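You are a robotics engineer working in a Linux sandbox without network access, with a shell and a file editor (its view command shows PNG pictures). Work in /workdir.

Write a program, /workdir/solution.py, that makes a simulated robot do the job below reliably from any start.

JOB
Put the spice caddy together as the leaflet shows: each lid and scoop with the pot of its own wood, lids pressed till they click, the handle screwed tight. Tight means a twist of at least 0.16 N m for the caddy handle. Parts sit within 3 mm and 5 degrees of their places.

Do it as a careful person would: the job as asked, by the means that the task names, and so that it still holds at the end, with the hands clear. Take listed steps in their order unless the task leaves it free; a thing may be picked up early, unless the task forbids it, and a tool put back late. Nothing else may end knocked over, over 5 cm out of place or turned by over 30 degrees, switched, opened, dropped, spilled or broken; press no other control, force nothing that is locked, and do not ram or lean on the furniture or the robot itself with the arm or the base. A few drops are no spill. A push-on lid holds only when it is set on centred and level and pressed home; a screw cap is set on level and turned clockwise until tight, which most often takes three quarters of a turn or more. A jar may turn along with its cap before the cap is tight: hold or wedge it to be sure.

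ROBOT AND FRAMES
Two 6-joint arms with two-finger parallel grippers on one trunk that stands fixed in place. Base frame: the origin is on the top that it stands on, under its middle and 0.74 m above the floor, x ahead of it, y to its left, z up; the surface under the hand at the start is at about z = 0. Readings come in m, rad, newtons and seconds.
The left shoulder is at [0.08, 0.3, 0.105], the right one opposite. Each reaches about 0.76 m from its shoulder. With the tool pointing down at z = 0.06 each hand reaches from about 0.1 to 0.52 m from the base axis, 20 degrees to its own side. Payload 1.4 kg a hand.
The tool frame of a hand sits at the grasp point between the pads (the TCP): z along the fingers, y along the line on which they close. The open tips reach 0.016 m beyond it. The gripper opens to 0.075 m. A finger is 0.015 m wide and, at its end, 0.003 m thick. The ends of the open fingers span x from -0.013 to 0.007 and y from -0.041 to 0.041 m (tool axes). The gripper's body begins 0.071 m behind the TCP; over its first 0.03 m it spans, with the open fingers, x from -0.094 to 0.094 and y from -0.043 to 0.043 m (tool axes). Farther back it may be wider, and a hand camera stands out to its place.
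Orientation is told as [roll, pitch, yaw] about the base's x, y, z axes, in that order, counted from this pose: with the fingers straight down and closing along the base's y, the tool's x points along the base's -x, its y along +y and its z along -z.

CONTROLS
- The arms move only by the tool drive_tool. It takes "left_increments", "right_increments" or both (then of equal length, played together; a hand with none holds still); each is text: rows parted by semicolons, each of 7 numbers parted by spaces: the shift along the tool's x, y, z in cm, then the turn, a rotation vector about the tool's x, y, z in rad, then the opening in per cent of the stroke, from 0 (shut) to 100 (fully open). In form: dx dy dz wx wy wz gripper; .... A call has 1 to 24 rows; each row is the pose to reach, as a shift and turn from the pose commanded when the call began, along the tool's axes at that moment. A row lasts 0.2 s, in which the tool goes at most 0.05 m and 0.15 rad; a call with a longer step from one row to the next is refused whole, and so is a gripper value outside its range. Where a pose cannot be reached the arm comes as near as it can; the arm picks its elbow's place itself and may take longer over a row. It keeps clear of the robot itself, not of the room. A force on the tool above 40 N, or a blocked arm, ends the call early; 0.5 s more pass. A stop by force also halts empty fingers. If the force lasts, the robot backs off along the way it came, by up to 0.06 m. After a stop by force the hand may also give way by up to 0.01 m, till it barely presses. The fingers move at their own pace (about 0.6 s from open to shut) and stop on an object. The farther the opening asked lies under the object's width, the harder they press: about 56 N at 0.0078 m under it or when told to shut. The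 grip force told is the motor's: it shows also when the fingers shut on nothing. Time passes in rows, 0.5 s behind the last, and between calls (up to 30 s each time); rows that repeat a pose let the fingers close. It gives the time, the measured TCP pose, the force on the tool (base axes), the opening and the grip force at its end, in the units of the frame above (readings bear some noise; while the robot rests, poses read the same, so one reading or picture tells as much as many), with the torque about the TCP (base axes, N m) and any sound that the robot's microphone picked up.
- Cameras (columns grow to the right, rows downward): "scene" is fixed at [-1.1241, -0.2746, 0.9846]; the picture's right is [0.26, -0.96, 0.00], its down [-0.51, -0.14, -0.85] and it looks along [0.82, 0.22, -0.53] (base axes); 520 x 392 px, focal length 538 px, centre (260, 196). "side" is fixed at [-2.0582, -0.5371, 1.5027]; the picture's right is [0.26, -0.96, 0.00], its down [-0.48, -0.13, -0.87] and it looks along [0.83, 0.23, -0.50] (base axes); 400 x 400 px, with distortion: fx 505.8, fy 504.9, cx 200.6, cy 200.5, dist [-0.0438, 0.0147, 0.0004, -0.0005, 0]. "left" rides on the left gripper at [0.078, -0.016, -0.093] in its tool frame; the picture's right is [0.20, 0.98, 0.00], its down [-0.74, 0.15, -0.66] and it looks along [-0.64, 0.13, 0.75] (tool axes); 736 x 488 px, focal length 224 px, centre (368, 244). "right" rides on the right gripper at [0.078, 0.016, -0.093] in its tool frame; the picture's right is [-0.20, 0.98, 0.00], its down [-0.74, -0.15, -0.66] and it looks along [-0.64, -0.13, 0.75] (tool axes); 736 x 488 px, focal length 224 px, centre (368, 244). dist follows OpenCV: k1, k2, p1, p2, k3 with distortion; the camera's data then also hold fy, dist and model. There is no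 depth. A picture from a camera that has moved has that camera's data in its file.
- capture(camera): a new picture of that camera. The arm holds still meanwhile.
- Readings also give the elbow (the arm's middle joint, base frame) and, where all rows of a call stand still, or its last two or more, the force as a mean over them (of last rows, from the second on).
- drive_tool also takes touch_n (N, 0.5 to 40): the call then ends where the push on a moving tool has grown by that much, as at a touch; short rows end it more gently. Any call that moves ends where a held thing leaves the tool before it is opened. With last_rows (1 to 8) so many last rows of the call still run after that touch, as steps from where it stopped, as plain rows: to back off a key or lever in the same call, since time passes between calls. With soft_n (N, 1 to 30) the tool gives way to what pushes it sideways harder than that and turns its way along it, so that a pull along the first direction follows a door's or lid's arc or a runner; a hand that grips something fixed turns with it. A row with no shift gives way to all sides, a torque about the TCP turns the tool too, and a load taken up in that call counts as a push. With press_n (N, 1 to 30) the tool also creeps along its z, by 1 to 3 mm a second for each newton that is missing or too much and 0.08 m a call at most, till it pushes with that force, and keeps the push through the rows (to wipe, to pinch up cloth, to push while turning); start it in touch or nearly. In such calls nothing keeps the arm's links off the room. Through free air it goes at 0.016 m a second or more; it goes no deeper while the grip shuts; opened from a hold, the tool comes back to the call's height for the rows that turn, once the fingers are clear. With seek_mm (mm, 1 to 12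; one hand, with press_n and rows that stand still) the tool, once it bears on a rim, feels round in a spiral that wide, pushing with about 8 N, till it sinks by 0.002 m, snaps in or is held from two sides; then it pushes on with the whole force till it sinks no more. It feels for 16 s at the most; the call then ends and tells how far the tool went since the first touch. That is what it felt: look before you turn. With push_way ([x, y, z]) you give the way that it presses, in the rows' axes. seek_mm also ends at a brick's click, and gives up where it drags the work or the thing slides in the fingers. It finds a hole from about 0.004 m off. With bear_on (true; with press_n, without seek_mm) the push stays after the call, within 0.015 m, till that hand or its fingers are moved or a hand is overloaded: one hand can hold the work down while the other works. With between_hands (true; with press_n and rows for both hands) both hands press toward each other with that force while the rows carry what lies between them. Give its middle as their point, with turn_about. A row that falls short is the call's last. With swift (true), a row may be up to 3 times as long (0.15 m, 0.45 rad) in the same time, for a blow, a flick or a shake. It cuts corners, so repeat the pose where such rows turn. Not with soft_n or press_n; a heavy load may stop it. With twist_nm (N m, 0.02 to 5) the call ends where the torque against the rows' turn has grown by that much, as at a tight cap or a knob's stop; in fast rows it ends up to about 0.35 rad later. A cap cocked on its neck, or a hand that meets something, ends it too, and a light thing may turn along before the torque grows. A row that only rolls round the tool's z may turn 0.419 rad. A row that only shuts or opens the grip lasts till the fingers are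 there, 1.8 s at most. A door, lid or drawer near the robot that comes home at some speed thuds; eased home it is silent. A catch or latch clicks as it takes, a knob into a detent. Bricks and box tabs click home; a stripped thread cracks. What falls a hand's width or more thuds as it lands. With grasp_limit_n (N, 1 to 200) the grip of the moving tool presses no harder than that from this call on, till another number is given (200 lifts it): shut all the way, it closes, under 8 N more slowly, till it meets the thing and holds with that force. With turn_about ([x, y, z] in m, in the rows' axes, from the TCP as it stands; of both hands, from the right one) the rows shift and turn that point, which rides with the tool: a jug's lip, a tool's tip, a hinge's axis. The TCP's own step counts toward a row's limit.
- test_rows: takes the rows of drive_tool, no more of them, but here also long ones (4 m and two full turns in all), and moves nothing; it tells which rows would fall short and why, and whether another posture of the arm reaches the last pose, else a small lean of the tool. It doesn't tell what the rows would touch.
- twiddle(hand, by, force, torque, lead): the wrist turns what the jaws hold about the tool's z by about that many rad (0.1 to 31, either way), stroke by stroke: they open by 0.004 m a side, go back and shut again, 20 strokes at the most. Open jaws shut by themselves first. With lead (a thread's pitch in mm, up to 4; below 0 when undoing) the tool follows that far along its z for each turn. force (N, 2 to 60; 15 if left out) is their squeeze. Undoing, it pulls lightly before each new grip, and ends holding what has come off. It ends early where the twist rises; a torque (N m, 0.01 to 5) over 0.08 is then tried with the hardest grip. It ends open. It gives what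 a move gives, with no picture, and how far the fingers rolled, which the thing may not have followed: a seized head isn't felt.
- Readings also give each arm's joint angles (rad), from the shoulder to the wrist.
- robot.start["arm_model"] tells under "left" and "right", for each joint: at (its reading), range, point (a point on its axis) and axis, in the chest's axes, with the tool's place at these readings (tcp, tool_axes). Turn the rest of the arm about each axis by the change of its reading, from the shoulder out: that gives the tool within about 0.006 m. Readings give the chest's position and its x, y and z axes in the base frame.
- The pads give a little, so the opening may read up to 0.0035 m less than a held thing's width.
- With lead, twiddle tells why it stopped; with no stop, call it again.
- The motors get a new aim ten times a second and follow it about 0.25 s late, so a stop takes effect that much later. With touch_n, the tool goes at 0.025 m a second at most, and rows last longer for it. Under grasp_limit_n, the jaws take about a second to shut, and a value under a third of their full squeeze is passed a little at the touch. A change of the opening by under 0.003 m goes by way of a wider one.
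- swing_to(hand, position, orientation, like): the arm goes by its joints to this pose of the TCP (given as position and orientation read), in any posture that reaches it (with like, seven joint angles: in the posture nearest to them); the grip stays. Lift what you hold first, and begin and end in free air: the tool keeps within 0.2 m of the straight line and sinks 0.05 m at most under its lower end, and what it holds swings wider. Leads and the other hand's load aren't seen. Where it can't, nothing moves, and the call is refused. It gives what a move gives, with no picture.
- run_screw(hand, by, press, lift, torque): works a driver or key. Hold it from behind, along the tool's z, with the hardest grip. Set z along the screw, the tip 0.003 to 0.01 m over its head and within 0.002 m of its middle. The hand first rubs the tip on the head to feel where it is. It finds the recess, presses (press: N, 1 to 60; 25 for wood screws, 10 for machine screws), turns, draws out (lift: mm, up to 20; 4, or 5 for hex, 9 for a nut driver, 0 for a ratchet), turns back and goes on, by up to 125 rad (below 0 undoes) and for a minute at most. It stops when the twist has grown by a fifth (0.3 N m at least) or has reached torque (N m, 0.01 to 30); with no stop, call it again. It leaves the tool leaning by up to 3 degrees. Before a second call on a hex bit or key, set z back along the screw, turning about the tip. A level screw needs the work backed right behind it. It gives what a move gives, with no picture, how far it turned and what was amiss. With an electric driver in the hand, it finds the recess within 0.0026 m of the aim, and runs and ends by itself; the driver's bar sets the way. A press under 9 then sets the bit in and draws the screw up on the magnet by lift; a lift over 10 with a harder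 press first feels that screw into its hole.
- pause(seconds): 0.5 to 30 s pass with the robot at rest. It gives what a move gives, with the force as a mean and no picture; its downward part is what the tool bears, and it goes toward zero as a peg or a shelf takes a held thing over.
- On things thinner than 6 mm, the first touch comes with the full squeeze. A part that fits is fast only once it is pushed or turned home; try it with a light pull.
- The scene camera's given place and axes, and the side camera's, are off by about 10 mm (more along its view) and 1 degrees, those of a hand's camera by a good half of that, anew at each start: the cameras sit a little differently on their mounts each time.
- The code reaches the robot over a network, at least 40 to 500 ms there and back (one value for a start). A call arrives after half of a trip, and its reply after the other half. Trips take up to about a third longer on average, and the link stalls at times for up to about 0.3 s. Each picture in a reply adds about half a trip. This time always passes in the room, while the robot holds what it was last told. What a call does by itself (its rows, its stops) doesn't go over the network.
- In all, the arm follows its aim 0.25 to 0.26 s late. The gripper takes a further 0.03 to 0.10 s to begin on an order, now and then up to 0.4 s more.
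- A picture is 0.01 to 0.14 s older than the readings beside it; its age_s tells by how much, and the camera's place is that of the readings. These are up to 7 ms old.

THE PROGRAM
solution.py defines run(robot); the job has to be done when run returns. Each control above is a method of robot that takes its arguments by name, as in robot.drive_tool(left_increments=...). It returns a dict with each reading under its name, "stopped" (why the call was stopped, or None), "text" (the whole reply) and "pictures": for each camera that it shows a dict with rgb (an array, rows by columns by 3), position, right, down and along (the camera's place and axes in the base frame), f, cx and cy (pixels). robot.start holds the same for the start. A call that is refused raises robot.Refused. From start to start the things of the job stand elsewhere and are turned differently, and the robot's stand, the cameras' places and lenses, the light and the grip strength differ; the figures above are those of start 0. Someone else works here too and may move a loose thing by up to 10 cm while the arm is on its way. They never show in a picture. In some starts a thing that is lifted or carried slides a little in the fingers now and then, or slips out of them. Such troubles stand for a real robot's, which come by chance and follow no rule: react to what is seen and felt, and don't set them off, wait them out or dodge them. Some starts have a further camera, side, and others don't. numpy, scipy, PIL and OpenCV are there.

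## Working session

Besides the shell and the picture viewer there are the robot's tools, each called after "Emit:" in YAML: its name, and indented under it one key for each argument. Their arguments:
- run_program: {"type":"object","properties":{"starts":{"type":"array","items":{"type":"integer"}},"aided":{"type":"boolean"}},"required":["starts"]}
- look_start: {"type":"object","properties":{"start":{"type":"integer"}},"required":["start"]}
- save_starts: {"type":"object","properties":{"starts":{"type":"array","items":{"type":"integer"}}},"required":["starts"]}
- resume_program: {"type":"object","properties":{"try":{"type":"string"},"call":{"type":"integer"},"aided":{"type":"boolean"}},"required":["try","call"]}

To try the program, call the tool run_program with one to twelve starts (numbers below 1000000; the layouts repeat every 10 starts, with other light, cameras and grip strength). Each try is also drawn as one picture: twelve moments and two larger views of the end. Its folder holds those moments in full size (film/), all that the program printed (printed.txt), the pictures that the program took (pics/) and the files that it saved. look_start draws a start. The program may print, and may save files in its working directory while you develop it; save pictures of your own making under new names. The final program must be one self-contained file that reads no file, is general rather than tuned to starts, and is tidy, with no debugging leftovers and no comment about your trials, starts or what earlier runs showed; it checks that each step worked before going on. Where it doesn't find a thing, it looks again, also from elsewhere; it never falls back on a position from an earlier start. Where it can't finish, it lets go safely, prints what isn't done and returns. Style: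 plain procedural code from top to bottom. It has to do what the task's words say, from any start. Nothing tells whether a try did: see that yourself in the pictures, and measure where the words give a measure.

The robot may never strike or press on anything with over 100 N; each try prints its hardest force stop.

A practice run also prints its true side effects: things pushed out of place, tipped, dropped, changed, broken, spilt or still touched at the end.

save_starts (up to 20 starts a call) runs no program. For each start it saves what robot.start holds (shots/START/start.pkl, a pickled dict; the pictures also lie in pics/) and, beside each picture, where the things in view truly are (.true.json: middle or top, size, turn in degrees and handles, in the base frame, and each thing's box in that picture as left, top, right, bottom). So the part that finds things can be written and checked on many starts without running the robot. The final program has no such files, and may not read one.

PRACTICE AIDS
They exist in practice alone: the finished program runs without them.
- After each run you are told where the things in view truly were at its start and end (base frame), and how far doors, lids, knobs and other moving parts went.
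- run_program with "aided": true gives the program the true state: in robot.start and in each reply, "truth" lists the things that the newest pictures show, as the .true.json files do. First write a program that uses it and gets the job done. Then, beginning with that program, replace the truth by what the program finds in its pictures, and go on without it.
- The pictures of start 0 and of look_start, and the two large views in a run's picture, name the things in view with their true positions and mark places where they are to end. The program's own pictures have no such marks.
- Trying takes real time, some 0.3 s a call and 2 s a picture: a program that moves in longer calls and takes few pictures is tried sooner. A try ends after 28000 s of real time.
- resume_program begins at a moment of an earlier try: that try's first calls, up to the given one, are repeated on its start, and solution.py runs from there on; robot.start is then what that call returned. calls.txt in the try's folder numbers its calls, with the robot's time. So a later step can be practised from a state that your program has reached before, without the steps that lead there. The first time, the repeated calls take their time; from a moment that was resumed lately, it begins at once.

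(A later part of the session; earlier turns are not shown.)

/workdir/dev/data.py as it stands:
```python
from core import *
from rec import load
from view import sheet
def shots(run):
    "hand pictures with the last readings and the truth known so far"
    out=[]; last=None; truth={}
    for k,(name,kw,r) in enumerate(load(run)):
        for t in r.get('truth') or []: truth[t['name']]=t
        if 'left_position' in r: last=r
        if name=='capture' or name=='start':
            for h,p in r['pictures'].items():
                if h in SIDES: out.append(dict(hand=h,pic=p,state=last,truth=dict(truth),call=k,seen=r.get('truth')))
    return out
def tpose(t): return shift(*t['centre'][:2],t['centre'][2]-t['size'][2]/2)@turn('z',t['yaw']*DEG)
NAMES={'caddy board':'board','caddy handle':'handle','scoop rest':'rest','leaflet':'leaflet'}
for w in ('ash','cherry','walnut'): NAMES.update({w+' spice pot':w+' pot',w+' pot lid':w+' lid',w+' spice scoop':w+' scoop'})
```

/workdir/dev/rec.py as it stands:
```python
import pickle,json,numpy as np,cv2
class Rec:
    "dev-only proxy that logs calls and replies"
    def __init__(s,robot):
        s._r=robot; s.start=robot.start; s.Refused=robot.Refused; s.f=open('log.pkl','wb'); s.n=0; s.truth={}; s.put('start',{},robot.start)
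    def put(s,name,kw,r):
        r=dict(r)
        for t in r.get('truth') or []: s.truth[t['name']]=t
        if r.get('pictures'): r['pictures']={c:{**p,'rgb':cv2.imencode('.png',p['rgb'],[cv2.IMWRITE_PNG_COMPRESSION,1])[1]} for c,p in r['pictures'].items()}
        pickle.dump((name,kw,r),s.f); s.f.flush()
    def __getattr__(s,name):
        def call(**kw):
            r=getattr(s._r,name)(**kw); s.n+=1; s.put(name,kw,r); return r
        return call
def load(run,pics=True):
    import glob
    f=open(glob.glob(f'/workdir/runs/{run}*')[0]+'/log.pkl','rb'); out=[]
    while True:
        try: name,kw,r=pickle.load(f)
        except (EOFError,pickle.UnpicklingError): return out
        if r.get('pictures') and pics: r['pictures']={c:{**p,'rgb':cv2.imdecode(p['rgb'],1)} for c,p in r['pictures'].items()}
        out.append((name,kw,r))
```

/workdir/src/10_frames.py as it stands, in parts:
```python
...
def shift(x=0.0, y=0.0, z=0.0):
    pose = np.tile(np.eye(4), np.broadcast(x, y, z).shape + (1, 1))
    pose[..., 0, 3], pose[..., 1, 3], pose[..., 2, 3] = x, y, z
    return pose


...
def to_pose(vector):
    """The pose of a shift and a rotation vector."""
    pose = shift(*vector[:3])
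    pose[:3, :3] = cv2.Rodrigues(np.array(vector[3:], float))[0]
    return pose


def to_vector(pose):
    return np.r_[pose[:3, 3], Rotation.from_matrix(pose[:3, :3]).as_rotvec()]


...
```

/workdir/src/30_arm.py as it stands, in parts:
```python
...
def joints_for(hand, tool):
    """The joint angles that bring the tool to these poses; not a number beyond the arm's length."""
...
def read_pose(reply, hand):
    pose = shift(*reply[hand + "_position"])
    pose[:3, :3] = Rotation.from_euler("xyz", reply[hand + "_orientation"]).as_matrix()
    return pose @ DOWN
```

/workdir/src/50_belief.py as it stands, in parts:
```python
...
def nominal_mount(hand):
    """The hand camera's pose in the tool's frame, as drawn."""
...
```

```bash
cd /workdir; cat src/80_grasp.py src/90_job.py
```

```text
# ---------------------------------------------------------------- choosing how to hold a part

PAD = np.array([-1, 0, 8]) * MM
HOVER = 45 * MM
PICK_SPARE, PLACE_SPARE = 20 * MM, 8 * MM


def grasp(point, spin, pitch, floor, width, cost=0.0):
    """The tool's pose in a part's frame with the pads at a point, their tips above a floor; in mm and degrees."""
    pitch = pitch * DEG
    height = max(point[2], floor + 7.5 * np.cos(pitch) + max(6.8 * np.sin(pitch), -4 * np.sin(pitch)))
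    return {"pose": shift(point[0] * MM, point[1] * MM, height * MM) @ facing(spin * DEG, pitch) @ shift(*-PAD),
            "width": width * MM, "cost": cost}


def grasps_of(name):
    kind, pitches = SHAPES[name]["kind"], (-40, -30, -20, -10, 0, 10, 20, 30, 38, 46, 52, 57)
    if kind == "handle":
        return [grasp((0, 0, 95), 0, pitch, 0, 32) for pitch in pitches + (62, 68)]
    if kind == "pot":
        return [grasp((0, 0, height), 0, pitch, 0, 2 * WOODS[name.split()[0]][0], cost)
                for height, cost in ((33, 0.0), (42, 0.5)) for pitch in pitches]
    if kind == "lid":
        return [grasp((0, 0, 24), 0, pitch, 16, 18.4) for pitch in pitches]
    return [grasp((x, 0, 0), spin, pitch, floor, width, cost) for spin in (0, 180)
            for x, floor, width, cost in ((-9.5, 4, 15, 0.0), (19.5, 7, 30, 0.9), (-26, 3.5, 18, 1.0)) for pitch in pitches[:-1]]


def drawn_up(tool, rise):
    """The tool raised, and drawn back a little the way that its fingers point."""
    return shift(-0.6 * rise * tool[..., 0, 2], -0.6 * rise * tool[..., 1, 2], rise) @ tool


def stance_costs(job, hand, name, tools, width, picking):
    """What speaks against having the tool at each of these poses, with the part between its fingers."""
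    costs, opening = np.full(len(tools), np.inf), min(STROKE, width + (PICK_SPARE if picking else PLACE_SPARE))
    way = [(drawn_up if picking else raised)(tools, rise) for rise in (0, HOVER / 2, HOVER)]
    joints = joints_to_reach(job, hand, np.array(way))
    play = leeway(joints).min(axis=0)
    good = play > 0.03
    if good.any():
        joints, play, tools = joints[:, good], play[good], tools[good]
        balls = carried(true_tool(job, hand, joints), hand_balls(hand, opening))
        tips = np.arange(balls.shape[-2]) % len(FINGER_BALLS) < 9
        tips[2 * len(FINGER_BALLS):] = False
        gaps = np.minimum(room(job, balls, [name]), between(balls, robot_balls(other_hand(hand), PARKED[other_hand(hand)])))
        ground = np.minimum(room(job, balls, [thing for thing in THINGS if thing not in ("board", name)]), balls[..., 2] - balls[..., 3])
        gaps = np.where(tips, room(job, balls, [name, "board", "rest"]), np.minimum(gaps, ground))
        gap = np.minimum(gaps.min(axis=(0, 2)), room(job, link_balls(hand, joints[0])).min(axis=-1))
        sight_line = np.c_[np.linspace(job.mounts[hand][:3, 3], PAD, 8)[:-2], np.full(6, 0.0)]
        view = room(job, carried(tools, sight_line), [name]).min(axis=-1)
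        slant = np.arccos(np.clip(-tools[:, 2, 2], -1, 1))
        costs[good] = (np.where(gap < -2 * MM, np.inf, 3 * ramp(gap, 12 * MM, 2 * MM) ** 2) + 2 * ramp(play, 0.25, 0.06) ** 2
                       + 15 * ramp(gap, 2 * MM, -2 * MM) + 15 * ramp(play, 0.06, 0.03)
                       + 2 * ramp(view, 20 * MM, 0) + (slant / 0.6) ** 2 + (tools[:, 2, 0] > 0) * slant
                       + 0.2 * (joints[0, :, 5] / 1.5) ** 2 + (joints[0, :, 4] - np.pi / 2) ** 2)
    return costs


def stances(job, hand, name, pose, grasps, picking):
    """For each grasp of a part at a pose: the best pose of the tool, and what speaks against it.

    A round part may be taken from any side. A scoop may be put down leaning a little, and then settles.
    """
    leans = np.array([0] if picking else [0, -7, 7, -13, 13]) * DEG
    variants = turn("z", np.arange(24) * 15 * DEG) if SHAPES[name]["round"] else turn("x", leans)
    tools = pose @ variants @ np.array([grasp["pose"] for grasp in grasps])[:, None]
    costs, widths = np.zeros(tools.shape[:2]), np.array([grasp["width"] for grasp in grasps])
    for width in set(widths):
        chosen = tools[widths == width]
        costs[widths == width] = stance_costs(job, hand, name, chosen.reshape(-1, 4, 4), width, picking).reshape(chosen.shape[:2])
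    costs += (np.arccos(variants[:, 2, 2]) / (10 * DEG)) ** 2
    return tools[np.arange(len(grasps)), costs.argmin(axis=1)], costs.min(axis=1)


def pose_costs(job, name, pose, picking):
    """What speaks against each hand and grasp at a part's pose."""
    return np.array([stances(job, hand, name, pose, grasps_of(name), picking)[1] for hand in SIDES])


def free_spots(job, name, near):
    """Poses near a point at which a part could be put down on the open table."""
    inland = cv2.erode(job.table.astype(np.uint8), np.ones((29, 29))) > 0
    points = CELLS[::8, ::8][(inland & (cv2.blur(job.bare.astype(np.float32), (15, 15)) > 0.6))[::8, ::8]]
    balls = np.c_[points, np.full(len(points), 0.01), np.full(len(points), 0.03)]
    good = (room(job, balls, [name]) > 0.03) & (between(balls, robot_balls("right", PARKED["right"])) > 0.03)
    good &= np.abs(norm(points - arm_base("left")[:2], axis=1) - 0.35) < 0.17
    points = points[good][np.argsort(norm(points[good] - near[:2], axis=1))][:40:2]
    return [shift(*point) @ pose for point in points for pose in upright_poses(name)[::3]]


def plan_move(job, name, goal):
    """The hand and the grasp for a part, and the spot on the way to its goal where it is put down, if any."""
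    extra = np.array([grasp["cost"] for grasp in grasps_of(name)])
    here, there = pose_costs(job, name, job.poses[name], True), 2 * pose_costs(job, name, goal, False)
    plans = [((here + there + extra).min(), here + there + extra, None)]
    if plans[0][0] > 4 + 6 * job.detours.count(name) + here.min() + there.min():
        for spot in free_spots(job, name, job.poses[name][:3, 3]):
            halfway = pose_costs(job, name, spot, True) + extra
            plans.append((3 + 6 * job.detours.count(name) + (here + halfway).min() + (halfway + there).min(), here + halfway, spot))
    cost, costs, pose = min(plans, key=lambda plan: plan[0])
    if not np.isfinite(cost):
        raise Setback(f"no hand can take the {name} to its place")
    hand, index = np.unravel_index(np.argmin(costs), costs.shape)
    note("plan", name, list(SIDES)[hand], index, "direct" if pose is None else pose[:2, 3] * 100, round(plans[0][0], 1), round(cost, 1), round(here.min(), 1), round(there.min(), 1))
    return list(SIDES)[hand], grasps_of(name)[index], pose


# ---------------------------------------------------------------- picking up and putting down

# How far a part is let into its place, or over it.
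ENTRY = {"handle": 14 * MM, "pot": 8 * MM, "lid": 6.5 * MM, "scoop": 12 * MM}
HELD_DOUBT = np.diag(np.square([3 * MM, 0.7 * MM, 3 * MM, 2 * DEG, 6 * DEG, 2 * DEG]))


def look_at(job, name, view):
    """Finds a thing that may have been moved in a picture, and learns from all that it shows; gives what it has seen."""
    signs = sorted([name] + (job.fitted if name == "board" else []), key=lambda sign: -showing(job, view, sign))
    for across in (1.5 * MM, 10 * MM):
        loosen(job, name, on_table(across, across / 0.12))
        for sign in signs[:3]:
            if sight(job, view, sign):
                return [sign] + check_things(job, view, sign)
    forget(job, name)
    raise Setback(f"the {name} is not where it was")


def held_pose(job, hand):
    return true_tool(job, hand) @ job.held[hand]["pose"]


def lose_held(job, hand):
    """Notes that the part has left the fingers about here."""
    pose = shift(*held_pose(job, hand)[:2, 3])
    job.lost[job.held.pop(hand)["name"]] = pose


def lift(job, hand, tool):
    """Raises the tool to a pose, unless it turns out to drag the caddy along."""
    start, line = job.joints[hand], straight(job, hand, tool, 8 * MM)
    follow(job, hand, line[:3])
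    note("lift", job.reply[hand + "_mean force"])
    if job.reply[hand + "_mean force"][2] < -5.5:
        follow(job, hand, [line[0], start], touching=True)
        set_fingers(job, hand, job.reply[hand + "_opening"] + (PLACE_SPARE if hand in job.held else -3 * MM))
        if hand in job.held:
            lose_held(job, hand)
        raise Setback(f"the {hand} hand is caught")
    if len(line) > 3:
        follow(job, hand, line[3:])


def open_fingers(job, hand, opening):
    """Opens the fingers; where something is in their way, a little higher up."""
    for _ in range(4):
        relax(job, hand)
        set_fingers(job, hand, opening)
        if job.reply[hand + "_opening"] > job.openings[hand] - 2.5 * MM:
            return
        set_fingers(job, hand, job.reply[hand + "_opening"] - 1 * MM)
        follow(job, hand, straight(job, hand, raised(true_tool(job, hand), 3 * MM)))
    raise Setback(f"the {hand} fingers do not open")


def close_fingers(job, hand, name, width):
    set_fingers(job, hand, 0)
    note("gripped", name, job.reply[hand + "_opening"], width, job.reply[hand + "_finger_force"])
    if not -5 * MM < job.reply[hand + "_opening"] - width < 4 * MM:
        open_fingers(job, hand, width + PICK_SPARE)
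        raise Setback(f"the fingers did not close on the {name} as they should")


def grip(job, hand, name, grasp, spot):
    """Closes the fingers on a part that is bound for a spot on the table, or else for its place."""
    park(job, other_hand(hand))
    tool = stances(job, hand, name, job.poses[name], [grasp], True)[0][0]
    hold = inv(job.poses[name]) @ tool
    job.openings[hand] = min(STROKE, grasp["width"] + PICK_SPARE)
    travel(job, hand, joints_to_reach(job, hand, drawn_up(tool, HOVER)))
    for rises in ((30, 18), (8, 0)):
        look_at(job, "board" if name in job.fitted else name, take_view(job, hand))
        for rise in rises:
            nudge(job, hand, drawn_up(job.poses[name] @ hold, rise * MM), PAD)
    note("at grasp", to_vector(inv(job.poses[name] @ hold) @ true_tool(job, hand)) / [MM, MM, MM, DEG, DEG, DEG])
    close_fingers(job, hand, name, grasp["width"])
    pose = inv(true_tool(job, hand)) @ job.poses.pop(name)
    job.lost.pop(name, None)
    job.held[hand] = {"name": name, "pose": shift(y=-apply(pose @ hold, PAD)[1]) @ pose, "spot": spot,
                      "setbacks": 0, "seated": name in job.fitted}
    job.fitted = [part for part in job.fitted if part != name]


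def measure_held(job, view, afresh=False):
    """Finds how the part lies in the fingers. It is taken to lie as before unless the picture clearly says otherwise."""
    hand = view["hand"]
    held = job.held[hand]
    form, guess, others = SHAPES[held["name"]], inv(job.mounts[hand]) @ held["pose"], in_the_way(job, view, held["name"])
    lever = adjoint(inv(held["pose"]) @ shift(*PAD))
    spread = lever @ HELD_DOUBT @ lever.T
    seen = fit(view, form, guess, spread / 100, others, (2, 2))
    note("   held tight", round(seen["support"], 2), round(seen["count"]), to_vector(inv(guess) @ seen["pose"]) / [MM, MM, MM, DEG, DEG, DEG])
    if afresh or seen["support"] < 0.8:
        moved = fit_widely(view, form, guess, spread, others)
        note("   held wide", round(moved["support"], 2), round(moved["count"]), to_vector(inv(guess) @ moved["pose"]) / [MM, MM, MM, DEG, DEG, DEG])
        if moved["support"] > seen["support"] + (0 if afresh else 0.2):
            seen = moved
    if seen["support"] < 0.5:
        raise Setback(f"the {held['name']} is not to be seen in the fingers")
    held["pose"] = job.mounts[hand] @ seen["pose"]


def ease_to(job, hand, pose, touching=False):
    """Eases the held part toward a pose."""
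    held = job.held[hand]["pose"]
    nudge(job, hand, pose @ inv(held), held[:3, 3], touching)


def stance_with_load(job, hand, pose):
    """The best pose of the tool for having the held part at a pose, and what speaks against it."""
    held = job.held[hand]
    grasp = {"pose": inv(held["pose"]), "width": job.reply[hand + "_opening"]}
    return [result[0] for result in stances(job, hand, held["name"], pose, [grasp], False)]


def carry(job, hand, pose, rise):
    """Carries the held part to above a pose; gives that pose, turned as it suits the arm if the part is round."""
    held = job.held[hand]
    tool, cost = stance_with_load(job, hand, pose)
    if not np.isfinite(cost):
        held["setbacks"] += 2
        raise Setback(f"the {held['name']} cannot be put down as it is held")
    travel(job, hand, joints_to_reach(job, hand, raised(tool, rise)))
    return tool @ held["pose"]


def place_of(job, name):
    """The pose in which a part belongs: a lid on its pot, anything else on the board."""
    if SHAPES[name]["kind"] != "lid":
        return job.poses["board"] @ PLACES[name]
    pot = name.replace("lid", "pot")
    return shift(*(job.poses[pot] @ inv(PLACES[pot]) @ PLACES[name])[:3, 3])


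def line_up(job, hand, name):
    """Brings the held part to just above its place; gives its pose in that place."""
    entry = ENTRY[SHAPES[name]["kind"]]
    spin = inv(place_of(job, name)) @ carry(job, hand, place_of(job, name), entry + 25 * MM)
    for rises in ((18, 12), (7, 3), (10, 6, 3), (10, 6, 3)):
        view = take_view(job, hand)
        look_at(job, "board", view)
        measure_held(job, view)
        seat = place_of(job, name) @ spin
        for rise in rises:
            ease_to(job, hand, raised(seat, entry + rise * MM))
        miss = to_vector(inv(seat) @ held_pose(job, hand))
        note("line up", miss / [MM, MM, MM, DEG, DEG, DEG])
        if rises[-1] == 3 and norm(miss[:2]) < 1.2 * MM:
            break
    return seat


def lower(job, hand, seat, depth):
    """Lowers the held part onto its seat, aiming a little deeper; gives how far above the seat it has come to rest."""
    follow(job, hand, straight(job, hand, raised(seat, -depth) @ inv(job.held[hand]["pose"]), 4 * MM), touching=True)
    miss = to_vector(inv(seat) @ held_pose(job, hand))
    note("lowered", miss / [MM, MM, MM, DEG, DEG, DEG])
    return miss[2]


def let_go(job, hand, pose, on=None):
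    """Stops pressing, opens the fingers a little, and rises clear of the part."""
    open_fingers(job, hand, job.reply[hand + "_opening"] + PLACE_SPARE)
    name = job.held.pop(hand)["name"]
    believe(job, name, pose, doubt(1.5 * MM, 1.5 * MM, 2 * DEG, 3 * DEG), on)
    job.fitted += [name] if on else []
    lift(job, hand, raised(true_tool(job, hand), HOVER))


def handy_spot(job, hand):
    """A free spot nearby where the held part can be put down as it is held."""
    spots = free_spots(job, job.held[hand]["name"], held_pose(job, hand)[:3, 3])
    if not spots:
        raise Setback("there is no free spot on the table")
    return min(spots, key=lambda spot: stance_with_load(job, hand, spot)[1])


def put_aside(job, hand, spot):
    """Stands the held part on the table."""
    seat = carry(job, hand, spot, 25 * MM)
    view = take_view(job, hand)
    measure_held(job, view)
    check_things(job, view)
    lower(job, hand, seat, 4 * MM)
    job.detours.append(job.held[hand]["name"])
    let_go(job, hand, shift(*(held_pose(job, hand) - seat)[:2, 3]) @ spot)
```

```bash
cd /workdir; cat src/95_run.py; cat dev/devrun.py dev/core.py dev/ed.py
```

```text
# ---------------------------------------------------------------- putting the caddy together

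TIGHT = 0.27      # N m beyond the twist that the loose handle takes
THREAD = 1.25 * MM
MOST_SETBACKS = 10


def press_lid(job, hand, seat):
    """Presses the lid straight down, ever harder, until it clicks."""
    point = job.held[hand]["pose"][:3, 3]
    for force in (6, 10, 14, 18, 23, 28):
        follow(job, hand, [bearing_down(job, hand, job.joints[hand], point, force)], 3, True)
        note("press", force, job.reply[hand + "_mean force"], job.heard[-1])
        if "snap" in " ".join(job.heard):
            return
    raise Setback("the lid did not click")


def stroke_range(job, hand, seat, hold):
    """The angles about the stud between which the arm can carry its hold on the handle."""
    angles = np.arange(-12, 13) * 10 * DEG
    blocked = ~np.isfinite(stance_costs(job, hand, "handle", seat @ turn("z", angles) @ hold, 32 * MM, False))
    return (max([-2.2, *angles[blocked & (angles < 0)]]) + 10 * DEG, min([2.2, *angles[blocked & (angles > 0)]]) - 10 * DEG)


def screw_handle(job, hand, seat):
    """Turns the handle down its stud, stroke by stroke, until it is tight."""
    hold = inv(job.held[hand]["pose"])
    height = (inv(seat) @ held_pose(job, hand))[2, 3]
    last, first = stroke_range(job, hand, seat, hold)
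    note("strokes", last / DEG, first / DEG, height / MM)
    if first - last < 20 * DEG:
        raise Setback("there is no room to turn the handle")
    angle, turned, tightened, twists, gain = 0.0, 0.0, 0.0, [0.05], 0.0
    job.held[hand]["seated"] = True

    def way(start, end):
        angles = np.linspace(start, end, 2 + int(abs(end - start) / 0.12))[1:]
        sunk = min(THREAD * turned / 2 / np.pi, max(height, 0))
        return joints_to_reach(job, hand, raised(seat, height - sunk) @ turn("z", angles) @ hold)

    while gain < TIGHT:
        if turned > 7 * 2 * np.pi or tightened > 35 * DEG:
            raise Setback("the handle does not get tight")
        if angle < last + 2 * DEG:
            open_fingers(job, hand, 46 * MM)
            follow(job, hand, way(angle, first))
            close_fingers(job, hand, "handle", 32 * MM)
            angle = first
        step = min(np.clip(TIGHT + 0.05 - gain, 3 * DEG, 20 * DEG), angle - last)
        force = 4 if gain < 0.08 else 10
        follow(job, hand, [bearing_down(job, hand, joints, PAD, force) for joints in way(angle, angle - step)], 0, True)
        angle, turned = angle - step, turned + step
        twists.append(job.reply[hand + "_torque"][2])
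        gain = twists[-1] - np.median(twists)
        tightened += step * (gain > 0.15)
        note("turned", round(turned / DEG), twists[-1], (inv(seat) @ held_pose(job, hand))[:3, 3] / MM)


FASTENINGS = {"handle": screw_handle, "lid": press_lid}


def misplacement(job, name):
    """How far a part is from its place, as a share of what is allowed."""
    miss = inv(place_of(job, name)) @ job.poses[name]
    angle = tilt_of(miss) if SHAPES[name]["round"] else norm(to_vector(miss)[3:])
    note("placed", name, to_vector(miss) / [MM, MM, MM, DEG, DEG, DEG])
    return max(norm(miss[:3, 3]) / (3 * MM), angle / (5 * DEG))


def check_fitted(job, name, seen):
    """Checks that a part sits in its place; while what has been seen leaves that in doubt, looks at it from elsewhere."""
    for distance in (0.2, 0.17, 0.24):
        if name not in seen or misplacement(job, name) > 0.85:
            loosen(job, name, doubt(1.5 * MM, 1.5 * MM, 2 * DEG, 3 * DEG))
            seen += look_at(job, "board", look_down_on(job, job.poses[name][:3, 3], distance))
    if name in seen and misplacement(job, name) <= 1:
        return
    if name in job.fast or name.replace("pot", "lid") in job.fast:
        print(f"The {name} is left as it is, though the pictures do not show it well.")
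        return
    job.fitted.remove(name)
    raise Setback(f"the {name} does not sit in its place")


def put_in(job, hand, name):
    """Lowers the held part into its place; gives its pose there."""
    kind = SHAPES[name]["kind"]
    seat = line_up(job, hand, name)
    job.heard.clear()
    gap = lower(job, hand, seat, {"handle": -2, "lid": 0}.get(kind, 3) * MM)
    if gap > {"handle": 9, "pot": 4.5, "lid": 5, "scoop": 6}[kind] * MM:
        raise Setback(f"the {name} did not go into its place")
    return seat


def fit_part(job, hand, name):
    """Puts the held part into its place, makes it fast, and checks it."""
    held = job.held[hand]
    if held["seated"]:
        seat = raised(held_pose(job, hand), (place_of(job, name) - held_pose(job, hand))[2, 3])
    else:
        seat = put_in(job, hand, name)
    if SHAPES[name]["kind"] in FASTENINGS:
        FASTENINGS[SHAPES[name]["kind"]](job, hand, seat)
        job.fast.append(name)
    held["seated"] = True
    let_go(job, hand, place_of(job, name), "board")
    check_fitted(job, name, look_at(job, "board", take_view(job, hand)))


def undone(job):
    """The parts that are not yet in their places and fast, in the leaflet's order."""
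    return [name for name in PLACES if name not in (job.fast if SHAPES[name]["kind"] in FASTENINGS else job.fitted)]


def advance(job, name):
    """Brings a part into its place, or to where it can be taken there from."""
    for needed in ["board"] + [name] * (not job.held):
        if needed not in job.poses:
            search(job, needed)
    if not job.held:
        hand, grasp, spot = plan_move(job, name, place_of(job, name))
        grip(job, hand, name, grasp, spot)
        if not job.held[hand]["seated"]:
            lift(job, hand, drawn_up(true_tool(job, hand), HOVER))
            measure_held(job, take_view(job, hand), True)
    [(hand, held)] = job.held.items()
    if held["name"] != name or held["setbacks"] > 3:
        put_aside(job, hand, handy_spot(job, hand))
    elif held["spot"] is not None:
        put_aside(job, hand, held["spot"])
    else:
        fit_part(job, hand, name)


def check_caddy(job):
    """Looks the whole caddy over once more."""
    if "board" not in job.poses:
        search(job, "board")
    for name in job.fitted:
        loosen(job, name, doubt(0.7 * MM, 0.7 * MM, 1 * DEG, 2 * DEG))
    seen = look_at(job, "board", look_down_on(job, job.poses["board"][:3, 3], 0.27))
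    for name in PLACES:
        check_fitted(job, name, seen)


def recover(job):
    """After a setback: notes a part that has left the fingers, leaves one that is seated, and lifts the hands clear."""
    for hand, held in list(job.held.items()):
        held["setbacks"] += 1
        relax(job, hand)
        if held["seated"]:
            let_go(job, hand, place_of(job, held["name"]), "board")
        elif job.reply[hand + "_opening"] < 4 * MM:
            lose_held(job, hand)
    for hand in SIDES:
        height = 0.16 if "board" in job.poses else 0.2
        tools = raised(true_tool(job, hand), np.arange(0.01, height - true_tool(job, hand)[2, 3], 0.01))
        tools = tools[np.cumprod(leeway(joints_to_reach(job, hand, tools)) > 0.03) > 0]
        if len(tools):
            lift(job, hand, tools[-1])


def assemble(job):
    """Fits part after part and checks the whole; a step that has too many setbacks ends the work."""
    setbacks, upset = [], False
    while True:
        step = (undone(job) + ["whole caddy"])[0]
        if setbacks.count(step) + job.detours.count(step) > MOST_SETBACKS:
            raise Setback(f"too much has gone wrong with the {step}")
        note("STEP", step)
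        try:
            if upset:
                recover(job)
            elif undone(job):
                advance(job, step)
            else:
                return check_caddy(job)
            upset = False
        except Setback as setback:
            print(f"Trying again: {setback}.")
            note("SETBACK", setback)
            setbacks.append(step)
            upset = True


def finish(job):
    """Puts down whatever is still held, and draws both hands clear."""
    for attempt in range(3):
        try:
            if attempt or job.held:
                recover(job)
            for hand in list(job.held):
                put_aside(job, hand, handy_spot(job, hand))
            for hand in SIDES:
                park(job, hand)
            return
        except Setback as setback:
            print(f"While finishing, {setback}.")


def run(robot):
    job = new_job(robot)
    try:
        take_stock(job, get_ready(job))
        assemble(job)
    except Setback as setback:
        print(f"Giving up: {setback}.")
    finish(job)
    print("Not done: " + ", ".join(undone(job)) + "." if undone(job) else "The caddy is put together.")
"dev helpers: logging, checkpoints"
import core
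from core import *
from rec import Rec
import pickle,os,traceback,gzip,time
def start(robot,ck=None):
    robot=Rec(robot); f=open('notes.txt','w'); box=[]
    def note(*a):
        if a[0] in('VIEW','STEP') and box: checkpoint(box[0])
        if a[0]=='VIEW': return
        with np.printoptions(precision=1):
            f.write('%d %s\n'%(robot.n+robot.n0,' '.join(str(round(x,4) if isinstance(x,float) else x) for x in a))); f.flush()
    core.note=note; robot.n0=0
    if ck:
        job=pickle.load(gzip.open(glob.glob(f'/workdir/runs/{ck[0]}*')[0]+f'/ck{ck[1]}.pkl.gz','rb')); robot.n0=ck[1]; job.robot=robot
        for k,v in vars(new_job(type('R',(),{'start':job.reply}))).items(): hasattr(job,k) or setattr(job,k,v)
    else: job=new_job(robot)
    open('n0.txt','w').write(str(robot.n0)); box.append(job)
    return job
def checkpoint(job,tag=''):
    r,p=job.robot,job.reply; job.robot=None; job.reply={k:v for k,v in p.items() if k!='pictures'}
    with gzip.open(f'ck{r.n+r.n0}.pkl.gz','wb',compresslevel=1) as f: pickle.dump(job,f)
    job.robot,job.reply=r,p
    if tag: core.note('CHECKPOINT',tag)
def say(*a): core.note(*a)
def told(job): return job.reply['text'].split('chest axes')[1][60:].replace('\n','|')
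def truth(job,*names): 
    t=job.robot.truth; return str([(t[n]['centre'],t[n]['yaw'],t[n]['tilt']) for n in names if n in t])
def whole(robot,most=4,ck=None):
    core.MOST_SETBACKS=most; t0=time.time(); job=start(robot,ck); real=core.new_job; core.new_job=lambda r:job
    if ck: assemble(job); finish(job)
    else: core.run(robot)
    say('END',round(time.time()-t0),round(time.process_time()))
import glob
NOTES=[]
def note(*a): NOTES.append(' '.join(str(x) for x in a))
for _f in sorted(glob.glob('/workdir/src/[0-9]*.py')): exec(compile(open(_f).read(),_f,'exec'))
np.set_printoptions(precision=4,suppress=True,linewidth=170,legacy='1.25')
def sub(f,a,b):
    f='/workdir/src/'+[x for x in __import__('os').listdir('/workdir/src') if x.startswith(str(f))][0]
    s=open(f).read(); assert a in s,(f,a); open(f,'w').write(s.replace(a,b))
def cut(f,a,b,new=''):
    f='/workdir/src/'+[x for x in __import__('os').listdir('/workdir/src') if x.startswith(str(f))][0]
    s=open(f).read(); i=s.index(a); j=s.index(b,i) if b else len(s); open(f,'w').write(s[:i]+new+s[j:])
```

```bash
cd /workdir/runs; ls | tail -70 | tr '\n' ' '; echo; grep -l "left the tool" */notes.txt 2>/dev/null; for f in $(grep -l "left the tool" */notes.txt); do echo == $f; grep -n -B6 "left the tool" $f | cut -c1-220 | grep -v "  see" | head -30; done
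```

```text
002_start4 003_start4 004_start4 005_start4 006_start20 006_start21 006_start22 006_start23 006_start24 006_start25 006_start26 006_start27 006_start28 006_start29 007_start31 008_start31 009_start31 010_start31 011_start31 012_start31 012_start42 013_start31 014_start31 015_start31 016_start31 017_start31 018_start31 019_start31 020_start31 021_start32 021_start33 021_start34 021_start35 022_start50 022_start53 022_start55 022_start56 022_start57 022_start58 022_start59 
022_start53/notes.txt
== 022_start53/notes.txt
891-371 drive r 5  miss [-2.1 -1.4 -1.5] F [-1.2, 0.2, -2.0] 0.0147  
892-371 lift [0.31, -1.04, -1.6]
893-372 drive r 5  miss [ 0.5  0.5 -0.4] F [-0.6, 0.2, -2.7] 0.0147  
894-373    held tight 0.22 16 [ 0.2 -0.   0.2 -0.  -0.3  0. ]
895-373    held wide 0.76 49 [ 5.  -0.5  0.3 -0.3  0.5 -1.5]
896-373 travel right 2 [ 25.   4. 119.  55.  89.  65.]
897:375 drive r 26  miss [0.8 1.7 2.4] F [0.0, -0.1, 0.4] 0.0 stopped in row 2 (right hand): the held thing left the tool; the commanded pose is now the measured one 
898:375 SETBACK the right arm was stopped: stopped in row 2 (right hand): the held thing left the tool; the commanded pose is now the measured one
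--
931-391 drive l 5  miss [ -0.3   0.9 -10.4] F [-0.7, 0.1, -0.8] 0.0133  
932-391 lift [0.33, 0.76, -1.82]
933-392 drive l 5  miss [ 1.9  0.1 -1. ] F [-0.4, -1.0, -1.8] 0.0132  
934-393    held tight 0.11 7 [ 0.3  0.   0.3  0.  -0.6  0. ]
935-393    held wide 0.81 41 [ 4.8 -0.1  1.7  0.1  3.2  0.6]
936-393 travel left 3 [  2.   8. 107.  58.  69. -64.]
937:394 drive l 18  miss [ -58.8 -231.2   49.3] F [-2.6, 3.3, -2.0] 0.0 stopped in row 8 (left hand): the held thing left the tool; the commanded pose is now the measured one 
938:394 SETBACK the left arm was stopped: stopped in row 8 (left hand): the held thing left the tool; the commanded pose is now the measured one
```

```bash
cd /workdir/runs; for d in 01[5-9]* 02*; do echo "$d: $(grep -c 'held wide' $d/notes.txt 2>/dev/null) wide; $(grep SETBACK $d/notes.txt 2>/dev/null| cut -c1-70 | tr '\n' ';')"; done; cat /workdir/dev/plan0.py
```

```text
015_start31: 1 wide; 
016_start31: 17 wide; 177 SETBACK the ash pot is not where it was;361 SETBACK the ash scoop does not sit in its place;367 SETBACK the ash scoop is not where it was;429 SETBACK the ash scoop is not to be found;479 SETBACK the ash scoop is not to be found;527 SETBACK the ash scoop is not to be found;573 SETBACK the ash scoop is not to be found;624 SETBACK the ash scoop is not to be found;670 SETBACK the ash scoop is not to be found;718 SETBACK the ash scoop is not to be found;768 SETBACK the ash scoop is not to be found;812 SETBACK the ash scoop is not to be found;860 SETBACK the ash scoop is not to be found;903 SETBACK the ash scoop is not to be found;951 SETBACK the ash scoop is not to be found;1001 SETBACK the ash scoop is not to be found;1045 SETBACK the ash scoop is not to be found;1093 SETBACK the ash scoop is not to be found;1143 SETBACK the ash scoop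 is not to be found;1189 SETBACK the ash scoop is not to be found;1235 SETBACK the ash scoop is not to be found;1279 SETBACK the ash scoop is not to be found;1317 SETBACK the ash scoop is not to be found;1365 SETBACK the ash scoop is not to be found;1413 SETBACK the ash scoop is not to be found;
017_start31: 0 wide; 342 SETBACK the ash scoop is not where it was;346 SETBACK the ash scoop is not where it was;
018_start31: 16 wide; 485 SETBACK the fingers did not close on the cherry scoop as they shou;575 SETBACK the fingers did not close on the cherry scoop as they shou;
019_start31: 4 wide; 404 SETBACK the board is not where it was;432 SETBACK the board is not to be found;
020_start31: 8 wide; 
021_start32: 27 wide; 462 SETBACK the board is not where it was;
021_start33: 15 wide; 183 SETBACK the ash pot is not where it was;205 SETBACK the ash pot did not go into its place;254 SETBACK the cherry pot is not to be seen in the fingers;340 SETBACK the cherry lid did not go into its place;
021_start34: 23 wide; 270 SETBACK the walnut pot did not go into its place;
021_start35: 8 wide; 251 SETBACK the ash lid is not where it was;259 SETBACK the ash lid is not where it was;271 SETBACK the ash lid is not where it was;279 SETBACK the ash lid is not where it was;
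022_start50: 14 wide; 252 SETBACK the cherry pot did not go into its place;312 SETBACK the ash lid did not go into its place;487 SETBACK the fingers did not close on the walnut scoop as they shou;
022_start53: 26 wide; 288 SETBACK the ash lid did not go into its place;375 SETBACK the right arm was stopped: stopped in row 2 (right hand): ;394 SETBACK the left arm was stopped: stopped in row 8 (left hand): th;461 SETBACK the cherry scoop does not sit in its place;
022_start55: 12 wide; 
022_start56: 17 wide; 473 SETBACK the board is not where it was;
022_start57: 11 wide; 
022_start58: 16 wide; 195 SETBACK the ash pot did not go into its place;
022_start59: 13 wide; 280 SETBACK the cherry lid is not where it was;382 SETBACK the board is not where it was;
from replay import *
import time
def mkjob(s):
    old=pickle.load(open(f'job{s}.pkl','rb')); job=new_job(type('R',(),{'start':shots(f'006_start{s}')[0]['state']}))
    for k in('poses','offsets','mounts','table','bare','reply'): setattr(job,k,getattr(old,k))
    job.poses={n:p for n,p in job.poses.items()}
    for h in SIDES: job.joints[h]=PARKED[h]; job.poses.setdefault(h+' base',shift(*arm_base(h))@BASE_ERROR); job.poses[h+' slack']=np.eye(4)
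    return job
if __name__=='__main__':
  for s in map(int,sys.argv[1:]):
    job=mkjob(s); out=[]; t0=time.time()
    for n in PLACES:
        goal=job.poses['board']@PLACES[n]; o=n[0]+n.split()[-1][:3]+':'
        for k in range(3):
            try: h,g,P=plan_move(job,n,goal)
            except Setback: o+='FAIL'; break
            G=g['pose']; o+='%s%d%s'%(h[0].upper(),round(np.arcsin(-G[2,0])/DEG),{.7:'b',1:'e'}.get(g['cost'],''))+'(%s)'%NOTES[-1].split()[-3]
            if P is None: break
            job.poses[n]=P
        job.poses[n]=goal; out.append(o)
    print(s,' '.join(out),round(time.time()-t0))
```

```bash
cd /workdir/runs; grep -B22 -A6 "SETBACK the board" 022_start56/notes.txt | cut -c1-170; echo; grep -B14 "SETBACK the board" 021_start32/notes.txt | cut -c1-170; cat 022_start53/printed.txt | head; ls 022_start53 | grep -v "^ck" | head
```

```text
469 travel right 2 [ 76.  34.  53.  76.  73. -51.]
470 drive r 11  miss [-0.6  0.2 -2.1] F [-0.9, 1.5, 0.6] 0.0741  
471    see board 0.98 206 1.3 [ 2.8  0.1  0.9  0.3 -0.1 -0.2]
471    see handle 0.91 111 0.8 [-0.1  0.1 -0.2  0.1 -0.1 -0. ]
471    see cherry scoop 0.9 101 0.5 [-0.1  0.   0.1 -0.1  0.1  0. ]
471    see ash scoop 0.87 67 0.3 [-0.   0.1 -0.  -0.1 -0.  -0.1]
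471    see walnut scoop 0.55 16 0.4 [ 0.1 -0.  -0.1  0.1 -0.   0. ]
471    see ash lid 1.0 27 0.2 [ 0.   0.   0.  -0.1  0.  -0. ]
471    see walnut lid 1.0 21 0.7 [-0.1  0.   0.2 -0.2 -0.2  0. ]
471    see cherry pot 0.93 17 0.6 [ 0.3  0.2 -0.  -0.2  0.2 -0. ]
471 placed cherry pot [ 0.1  0.3 -0.6 -0.4  0.1  0. ]
471 placed cherry pot [ 0.1  0.3 -0.6 -0.4  0.1  0. ]
471 placed cherry pot [ 0.1  0.3 -0.6 -0.4  0.1  0. ]
471 placed cherry pot [ 0.1  0.3 -0.6 -0.4  0.1  0. ]
471 travel right 3 [ 61.  54.  28.  82.  73. -51.]
472 drive r 9  miss [ 7.6 11.9 10.1] F [-3.9, -6.6, -3.3] 0.0741  
473    see board 0.35 89 1.6 [-0.2  1.2  2.   0.2 -0.2  0.5]
473    see walnut scoop 0.41 49 0.9 [-0.3 -1.6 -0.9 -0.   0.1  0.1]
473    see cherry scoop 0.45 38 1.4 [1.6 2.3 0.8 0.2 0.3 0.1]
473    see board 0.65 158 5.1 [ 0.3 17.6  9.4  0.7  0.1  0.4]
473    see walnut scoop 0.57 73 3.6 [-1.5 18.1  3.   0.4 -0.2 13.8]
473    see cherry scoop 0.4 36 0.9 [ 2.4  0.7  1.6 -0.   0.2 -0.4]
473 SETBACK the board is not where it was
473 STEP whole caddy
473 STEP whole caddy
473 travel right 2 [-20. -17. 102.  85.  90.   0.]
475 drive r 26  miss [164.  158.1  18.4] F [0.1, 0.2, 0.5] 0.0741  
475 travel left 2 [ 21. -39. 112.  77.  88.  -1.]
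476 drive l 14  miss [-1.2 -0.4  1.5] F [1.9, 1.0, 1.5] 0.0749  

455 drive l 7  miss [-0.   0.7 -0.6] F [-0.1, -2.8, 1.1] 0.0351  
456 drive l 5  miss [ 1.  -1.6  4.5] F [0.0, 0.2, 1.0] 0.0351  
456 at grasp [-1.7  0.8 -4.6 -0.1 -0.9  0. ]
457 drive l 1  miss [-0.1  0.3 -0.4] F [-0.3, -0.2, 1.2] 0.0136  
457 gripped walnut scoop 0.0136 0.015 49.6
458 drive l 5  miss [-0.7  1.8 -4.9] F [-0.8, -0.1, -1.7] 0.0136  
458 lift [-0.35, 1.09, -2.3]
459 drive l 5  miss [-0.4 -0.4  0.1] F [0.2, -0.3, -1.0] 0.0136  
460    held tight 0.87 91 [-0.2  0.2 -0.1  0.1  0.5  0.3]
460    held wide 0.9 95 [0.1 0.6 0.6 1.  0.5 0.6]
460 travel left 4 [ 19.  -6. 122.  67.  78. -10.]
461 drive l 21  miss [1.1 0.3 1.2] F [0.1, -0.5, 1.2] 0.0136  
462    see board 0.63 61 1.5 [-3.1 -0.  -1.9  0.  -0.2  0. ]
462    see board 0.52 74 1.8 [ -3.3 -15.5  -2.   -0.1   0.2  -0. ]
462 SETBACK the board is not where it was
Trying again: the ash lid did not go into its place.
Trying again: the right arm was stopped: stopped in row 2 (right hand): the held thing left the tool; the commanded pose is now the measured one.
Trying again: the left arm was stopped: stopped in row 8 (left hand): the held thing left the tool; the commanded pose is now the measured one.
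Trying again: the cherry scoop does not sit in its place.
The ash pot is left as it is, though the pictures do not show it well.
The cherry pot is left as it is, though the pictures do not show it well.
The caddy is put together.
calls.txt
film
film.png
log.pkl
n0.txt
notes.txt
pics
printed.txt
solution.py
```

```bash
cd /workdir/dev; cat rec.py replay.py check.py; sed -n 1,12p ../runs/022_start56/calls.txt | cut -c1-150
```

```text
import pickle,json,numpy as np,cv2
class Rec:
    "dev-only proxy that logs calls and replies"
    def __init__(s,robot):
        s._r=robot; s.start=robot.start; s.Refused=robot.Refused; s.f=open('log.pkl','wb'); s.n=0; s.truth={}; s.put('start',{},robot.start)
    def put(s,name,kw,r):
        r=dict(r)
        for t in r.get('truth') or []: s.truth[t['name']]=t
        if r.get('pictures'): r['pictures']={c:{**p,'rgb':cv2.imencode('.png',p['rgb'],[cv2.IMWRITE_PNG_COMPRESSION,1])[1]} for c,p in r['pictures'].items()}
        pickle.dump((name,kw,r),s.f); s.f.flush()
    def __getattr__(s,name):
        def call(**kw):
            r=getattr(s._r,name)(**kw); s.n+=1; s.put(name,kw,r); return r
        return call
def load(run,pics=True):
    import glob
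    f=open(glob.glob(f'/workdir/runs/{run}*')[0]+'/log.pkl','rb'); out=[]
    while True:
        try: name,kw,r=pickle.load(f)
        except (EOFError,pickle.UnpicklingError): return out
        if r.get('pictures') and pics: r['pictures']={c:{**p,'rgb':cv2.imdecode(p['rgb'],1)} for c,p in r['pictures'].items()}
        out.append((name,kw,r))
"offline: job state of a run at a call, and its picture"
from data import *
import pickle,gzip,os,sys
def folder(run): return sorted(glob.glob(f'/workdir/runs/{run}*'))[0]
def load_ck(run,n):
    p=folder(run)+f'/ck{n}.pkl'; job=pickle.load(gzip.open(p+'.gz') if os.path.exists(p+'.gz') else open(p,'rb')); job.shapes=dict(SHAPES); return job
def edgeplot(v,form,pose,oth,size=380):
    e=visible_edges(v,form,pose,oth); off,st=find_steps(v,e,2); u=e['pixels']; c=(u.min(0)+u.max(0))/2; s=size/((u.max(0)-u.min(0)).max()+30)
    M=np.array([[-s,0,size/2+s*c[0]],[0,-s,size/2+s*c[1]]]); im=cv2.warpAffine((255*(v['rgb']/255)**.7).astype(np.uint8),M,(size,size),flags=cv2.INTER_CUBIC)
    tol=.6+.25*MM*v['f']/apply(pose,e['at'])[:,2]
    for q,o,g,t in zip(u@M[:,:2].T+M[:,2],off,st,tol): cv2.circle(im,(int(q[0]*16),int(q[1]*16)),20,(0,0,255) if g<3 else (0,255,0) if abs(o)<t else (255,0,0) if o>0 else (255,0,255),-1,cv2.LINE_AA,4)
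    return im
def view_at(run,n):
    "job and view just after the capture that is call n"
    job=load_ck(run,n); n0=int(open(folder(run)+'/n0.txt').read()); L=load(run,False); p=L[n-n0][2]['pictures']; h=list(p)[0]
    return job,make_view(job,h,{**p[h],'rgb':cv2.imdecode(p[h]['rgb'],1)})
"python check.py run : true misplacements at the end of aided runs, and what moved when"
from data import *
import sys,os
Z={'handle':.076,'pot':.0365,'lid':.0713,'scoop':.0243}
for d in sorted(glob.glob(f'/workdir/runs/{sys.argv[1]}*')):
    T={}
    for n,kw,r in load(os.path.basename(d),False):
        for t in r.get('truth') or []:
            if t['name'] in NAMES: T[NAMES[t['name']]]=t
    out=[]
    if 'board' in T:
      B=tpose(T['board'])
      for n,P in PLACES.items():
        if n not in T: out.append(n+' unseen'); continue
        t=T[n]; e=np.r_[(np.array(t['centre'])-(B@P)[:3,3])[:2],t['centre'][2]-Z[SHAPES[n]['kind']]]*1000; a=(t['yaw']-T['board']['yaw']+180)%360-180 if 'scoop' in n else 0
        if norm(e)>2.2 or abs(a)>3 or t['tilt']>2: out.append(f'{n} {e.round()} yaw {a} tilt {t["tilt"]}')
    N=open(d+'/notes.txt').read().splitlines()
    print(os.path.basename(d),out or 'OK',N[-1][:60],'|','; '.join(x.replace('SETBACK ','')[:70] for x in N if 'SETBACK' in x))
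1 1.9 s drive_tool
2 3.6 s drive_tool
3 5.0 s drive_tool
4 6.8 s drive_tool
5 10.4 s drive_tool
6 10.8 s capture
7 14.2 s drive_tool
8 14.6 s capture
9 18.2 s drive_tool
10 18.6 s capture
11 21.8 s drive_tool
12 22.2 s capture
```

```bash
cd /workdir/dev; export OMP_NUM_THREADS=1 OPENBLAS_NUM_THREADS=1; cat > t7.py <<'E'
from data import *
import os
A=[]
for d in sorted(glob.glob('/workdir/runs/022*')):
    L=load(os.path.basename(d),False)
    for i in range(2,len(L)):
        n,kw,r=L[i]
        if n=='capture':
            h=kw['camera']; p=L[i-1][2]
            if h+'_position' not in r: print(r.keys()); raise SystemExit
            a,b=read_pose(p,h),read_pose(r,h); v=to_vector(inv(a)@b); A.append((norm(v[:3])*1e3,norm(v[3:])/DEG,d[-2:],i))
a=np.array([x[:2] for x in A]); print(len(a),np.percentile(a,[50,90,99,100],axis=0)); print(sorted(A)[-8:])
E
python t7.py
```

```text
dict_keys(['stopped', 'text', 'taken', 'truth', 'pictures'])
```

```bash
cd /workdir/dev; export OMP_NUM_THREADS=1 OPENBLAS_NUM_THREADS=1; cat > t7.py <<'E'
from data import *
import os
A=[]
for d in sorted(glob.glob('/workdir/runs/022*')):
    L=load(os.path.basename(d),False)
    for i in range(2,len(L)):
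        n,kw,r=L[i]
        if n=='capture' and L[i-1][0]!='capture':
            h=kw['camera']; p=L[i-1][2]; q=r['pictures'][h]
            c=shift(*q['position']); c[:3,:3]=np.array([q['right'],q['down'],q['along']]).T
            a,b=read_pose(p,h),to_pose(to_vector(c))@inv(nominal_mount(h)); v=to_vector(inv(a)@b); A.append((round(norm(v[:3])*1e3,1),round(norm(v[3:])/DEG,1),d[-2:],i,round(np.abs(joints_for(h,a)-joints_for(h,b)).max(),4)))
a=np.array([x[:2]+x[4:] for x in A]); print(len(a),np.percentile(a,[50,90,99,100],axis=0)); print(sorted(A)[-12:])
E
python t7.py
```

```text
679 [[0.4    0.1    0.0019]
 [0.82   0.1    0.0045]
 [1.2    0.2    0.0123]
 [6.3    0.5    0.0248]]
[(1.2, 0.1, '55', 24, 0.0031), (1.2, 0.1, '55', 346, 0.0038), (1.2, 0.1, '56', 260, 0.0033), (1.2, 0.1, '56', 389, 0.003), (1.2, 0.1, '56', 405, 0.0027), (1.2, 0.1, '57', 427, 0.0048), (1.2, 0.1, '59', 406, 0.0048), (1.2, 0.1, '59', 517, 0.0141), (1.2, 0.1, '59', 519, 0.0167), (1.3, 0.1, '55', 20, 0.0041), (1.4, 0.1, '55', 344, 0.0032), (6.3, 0.5, '56', 473, 0.0162)]
```

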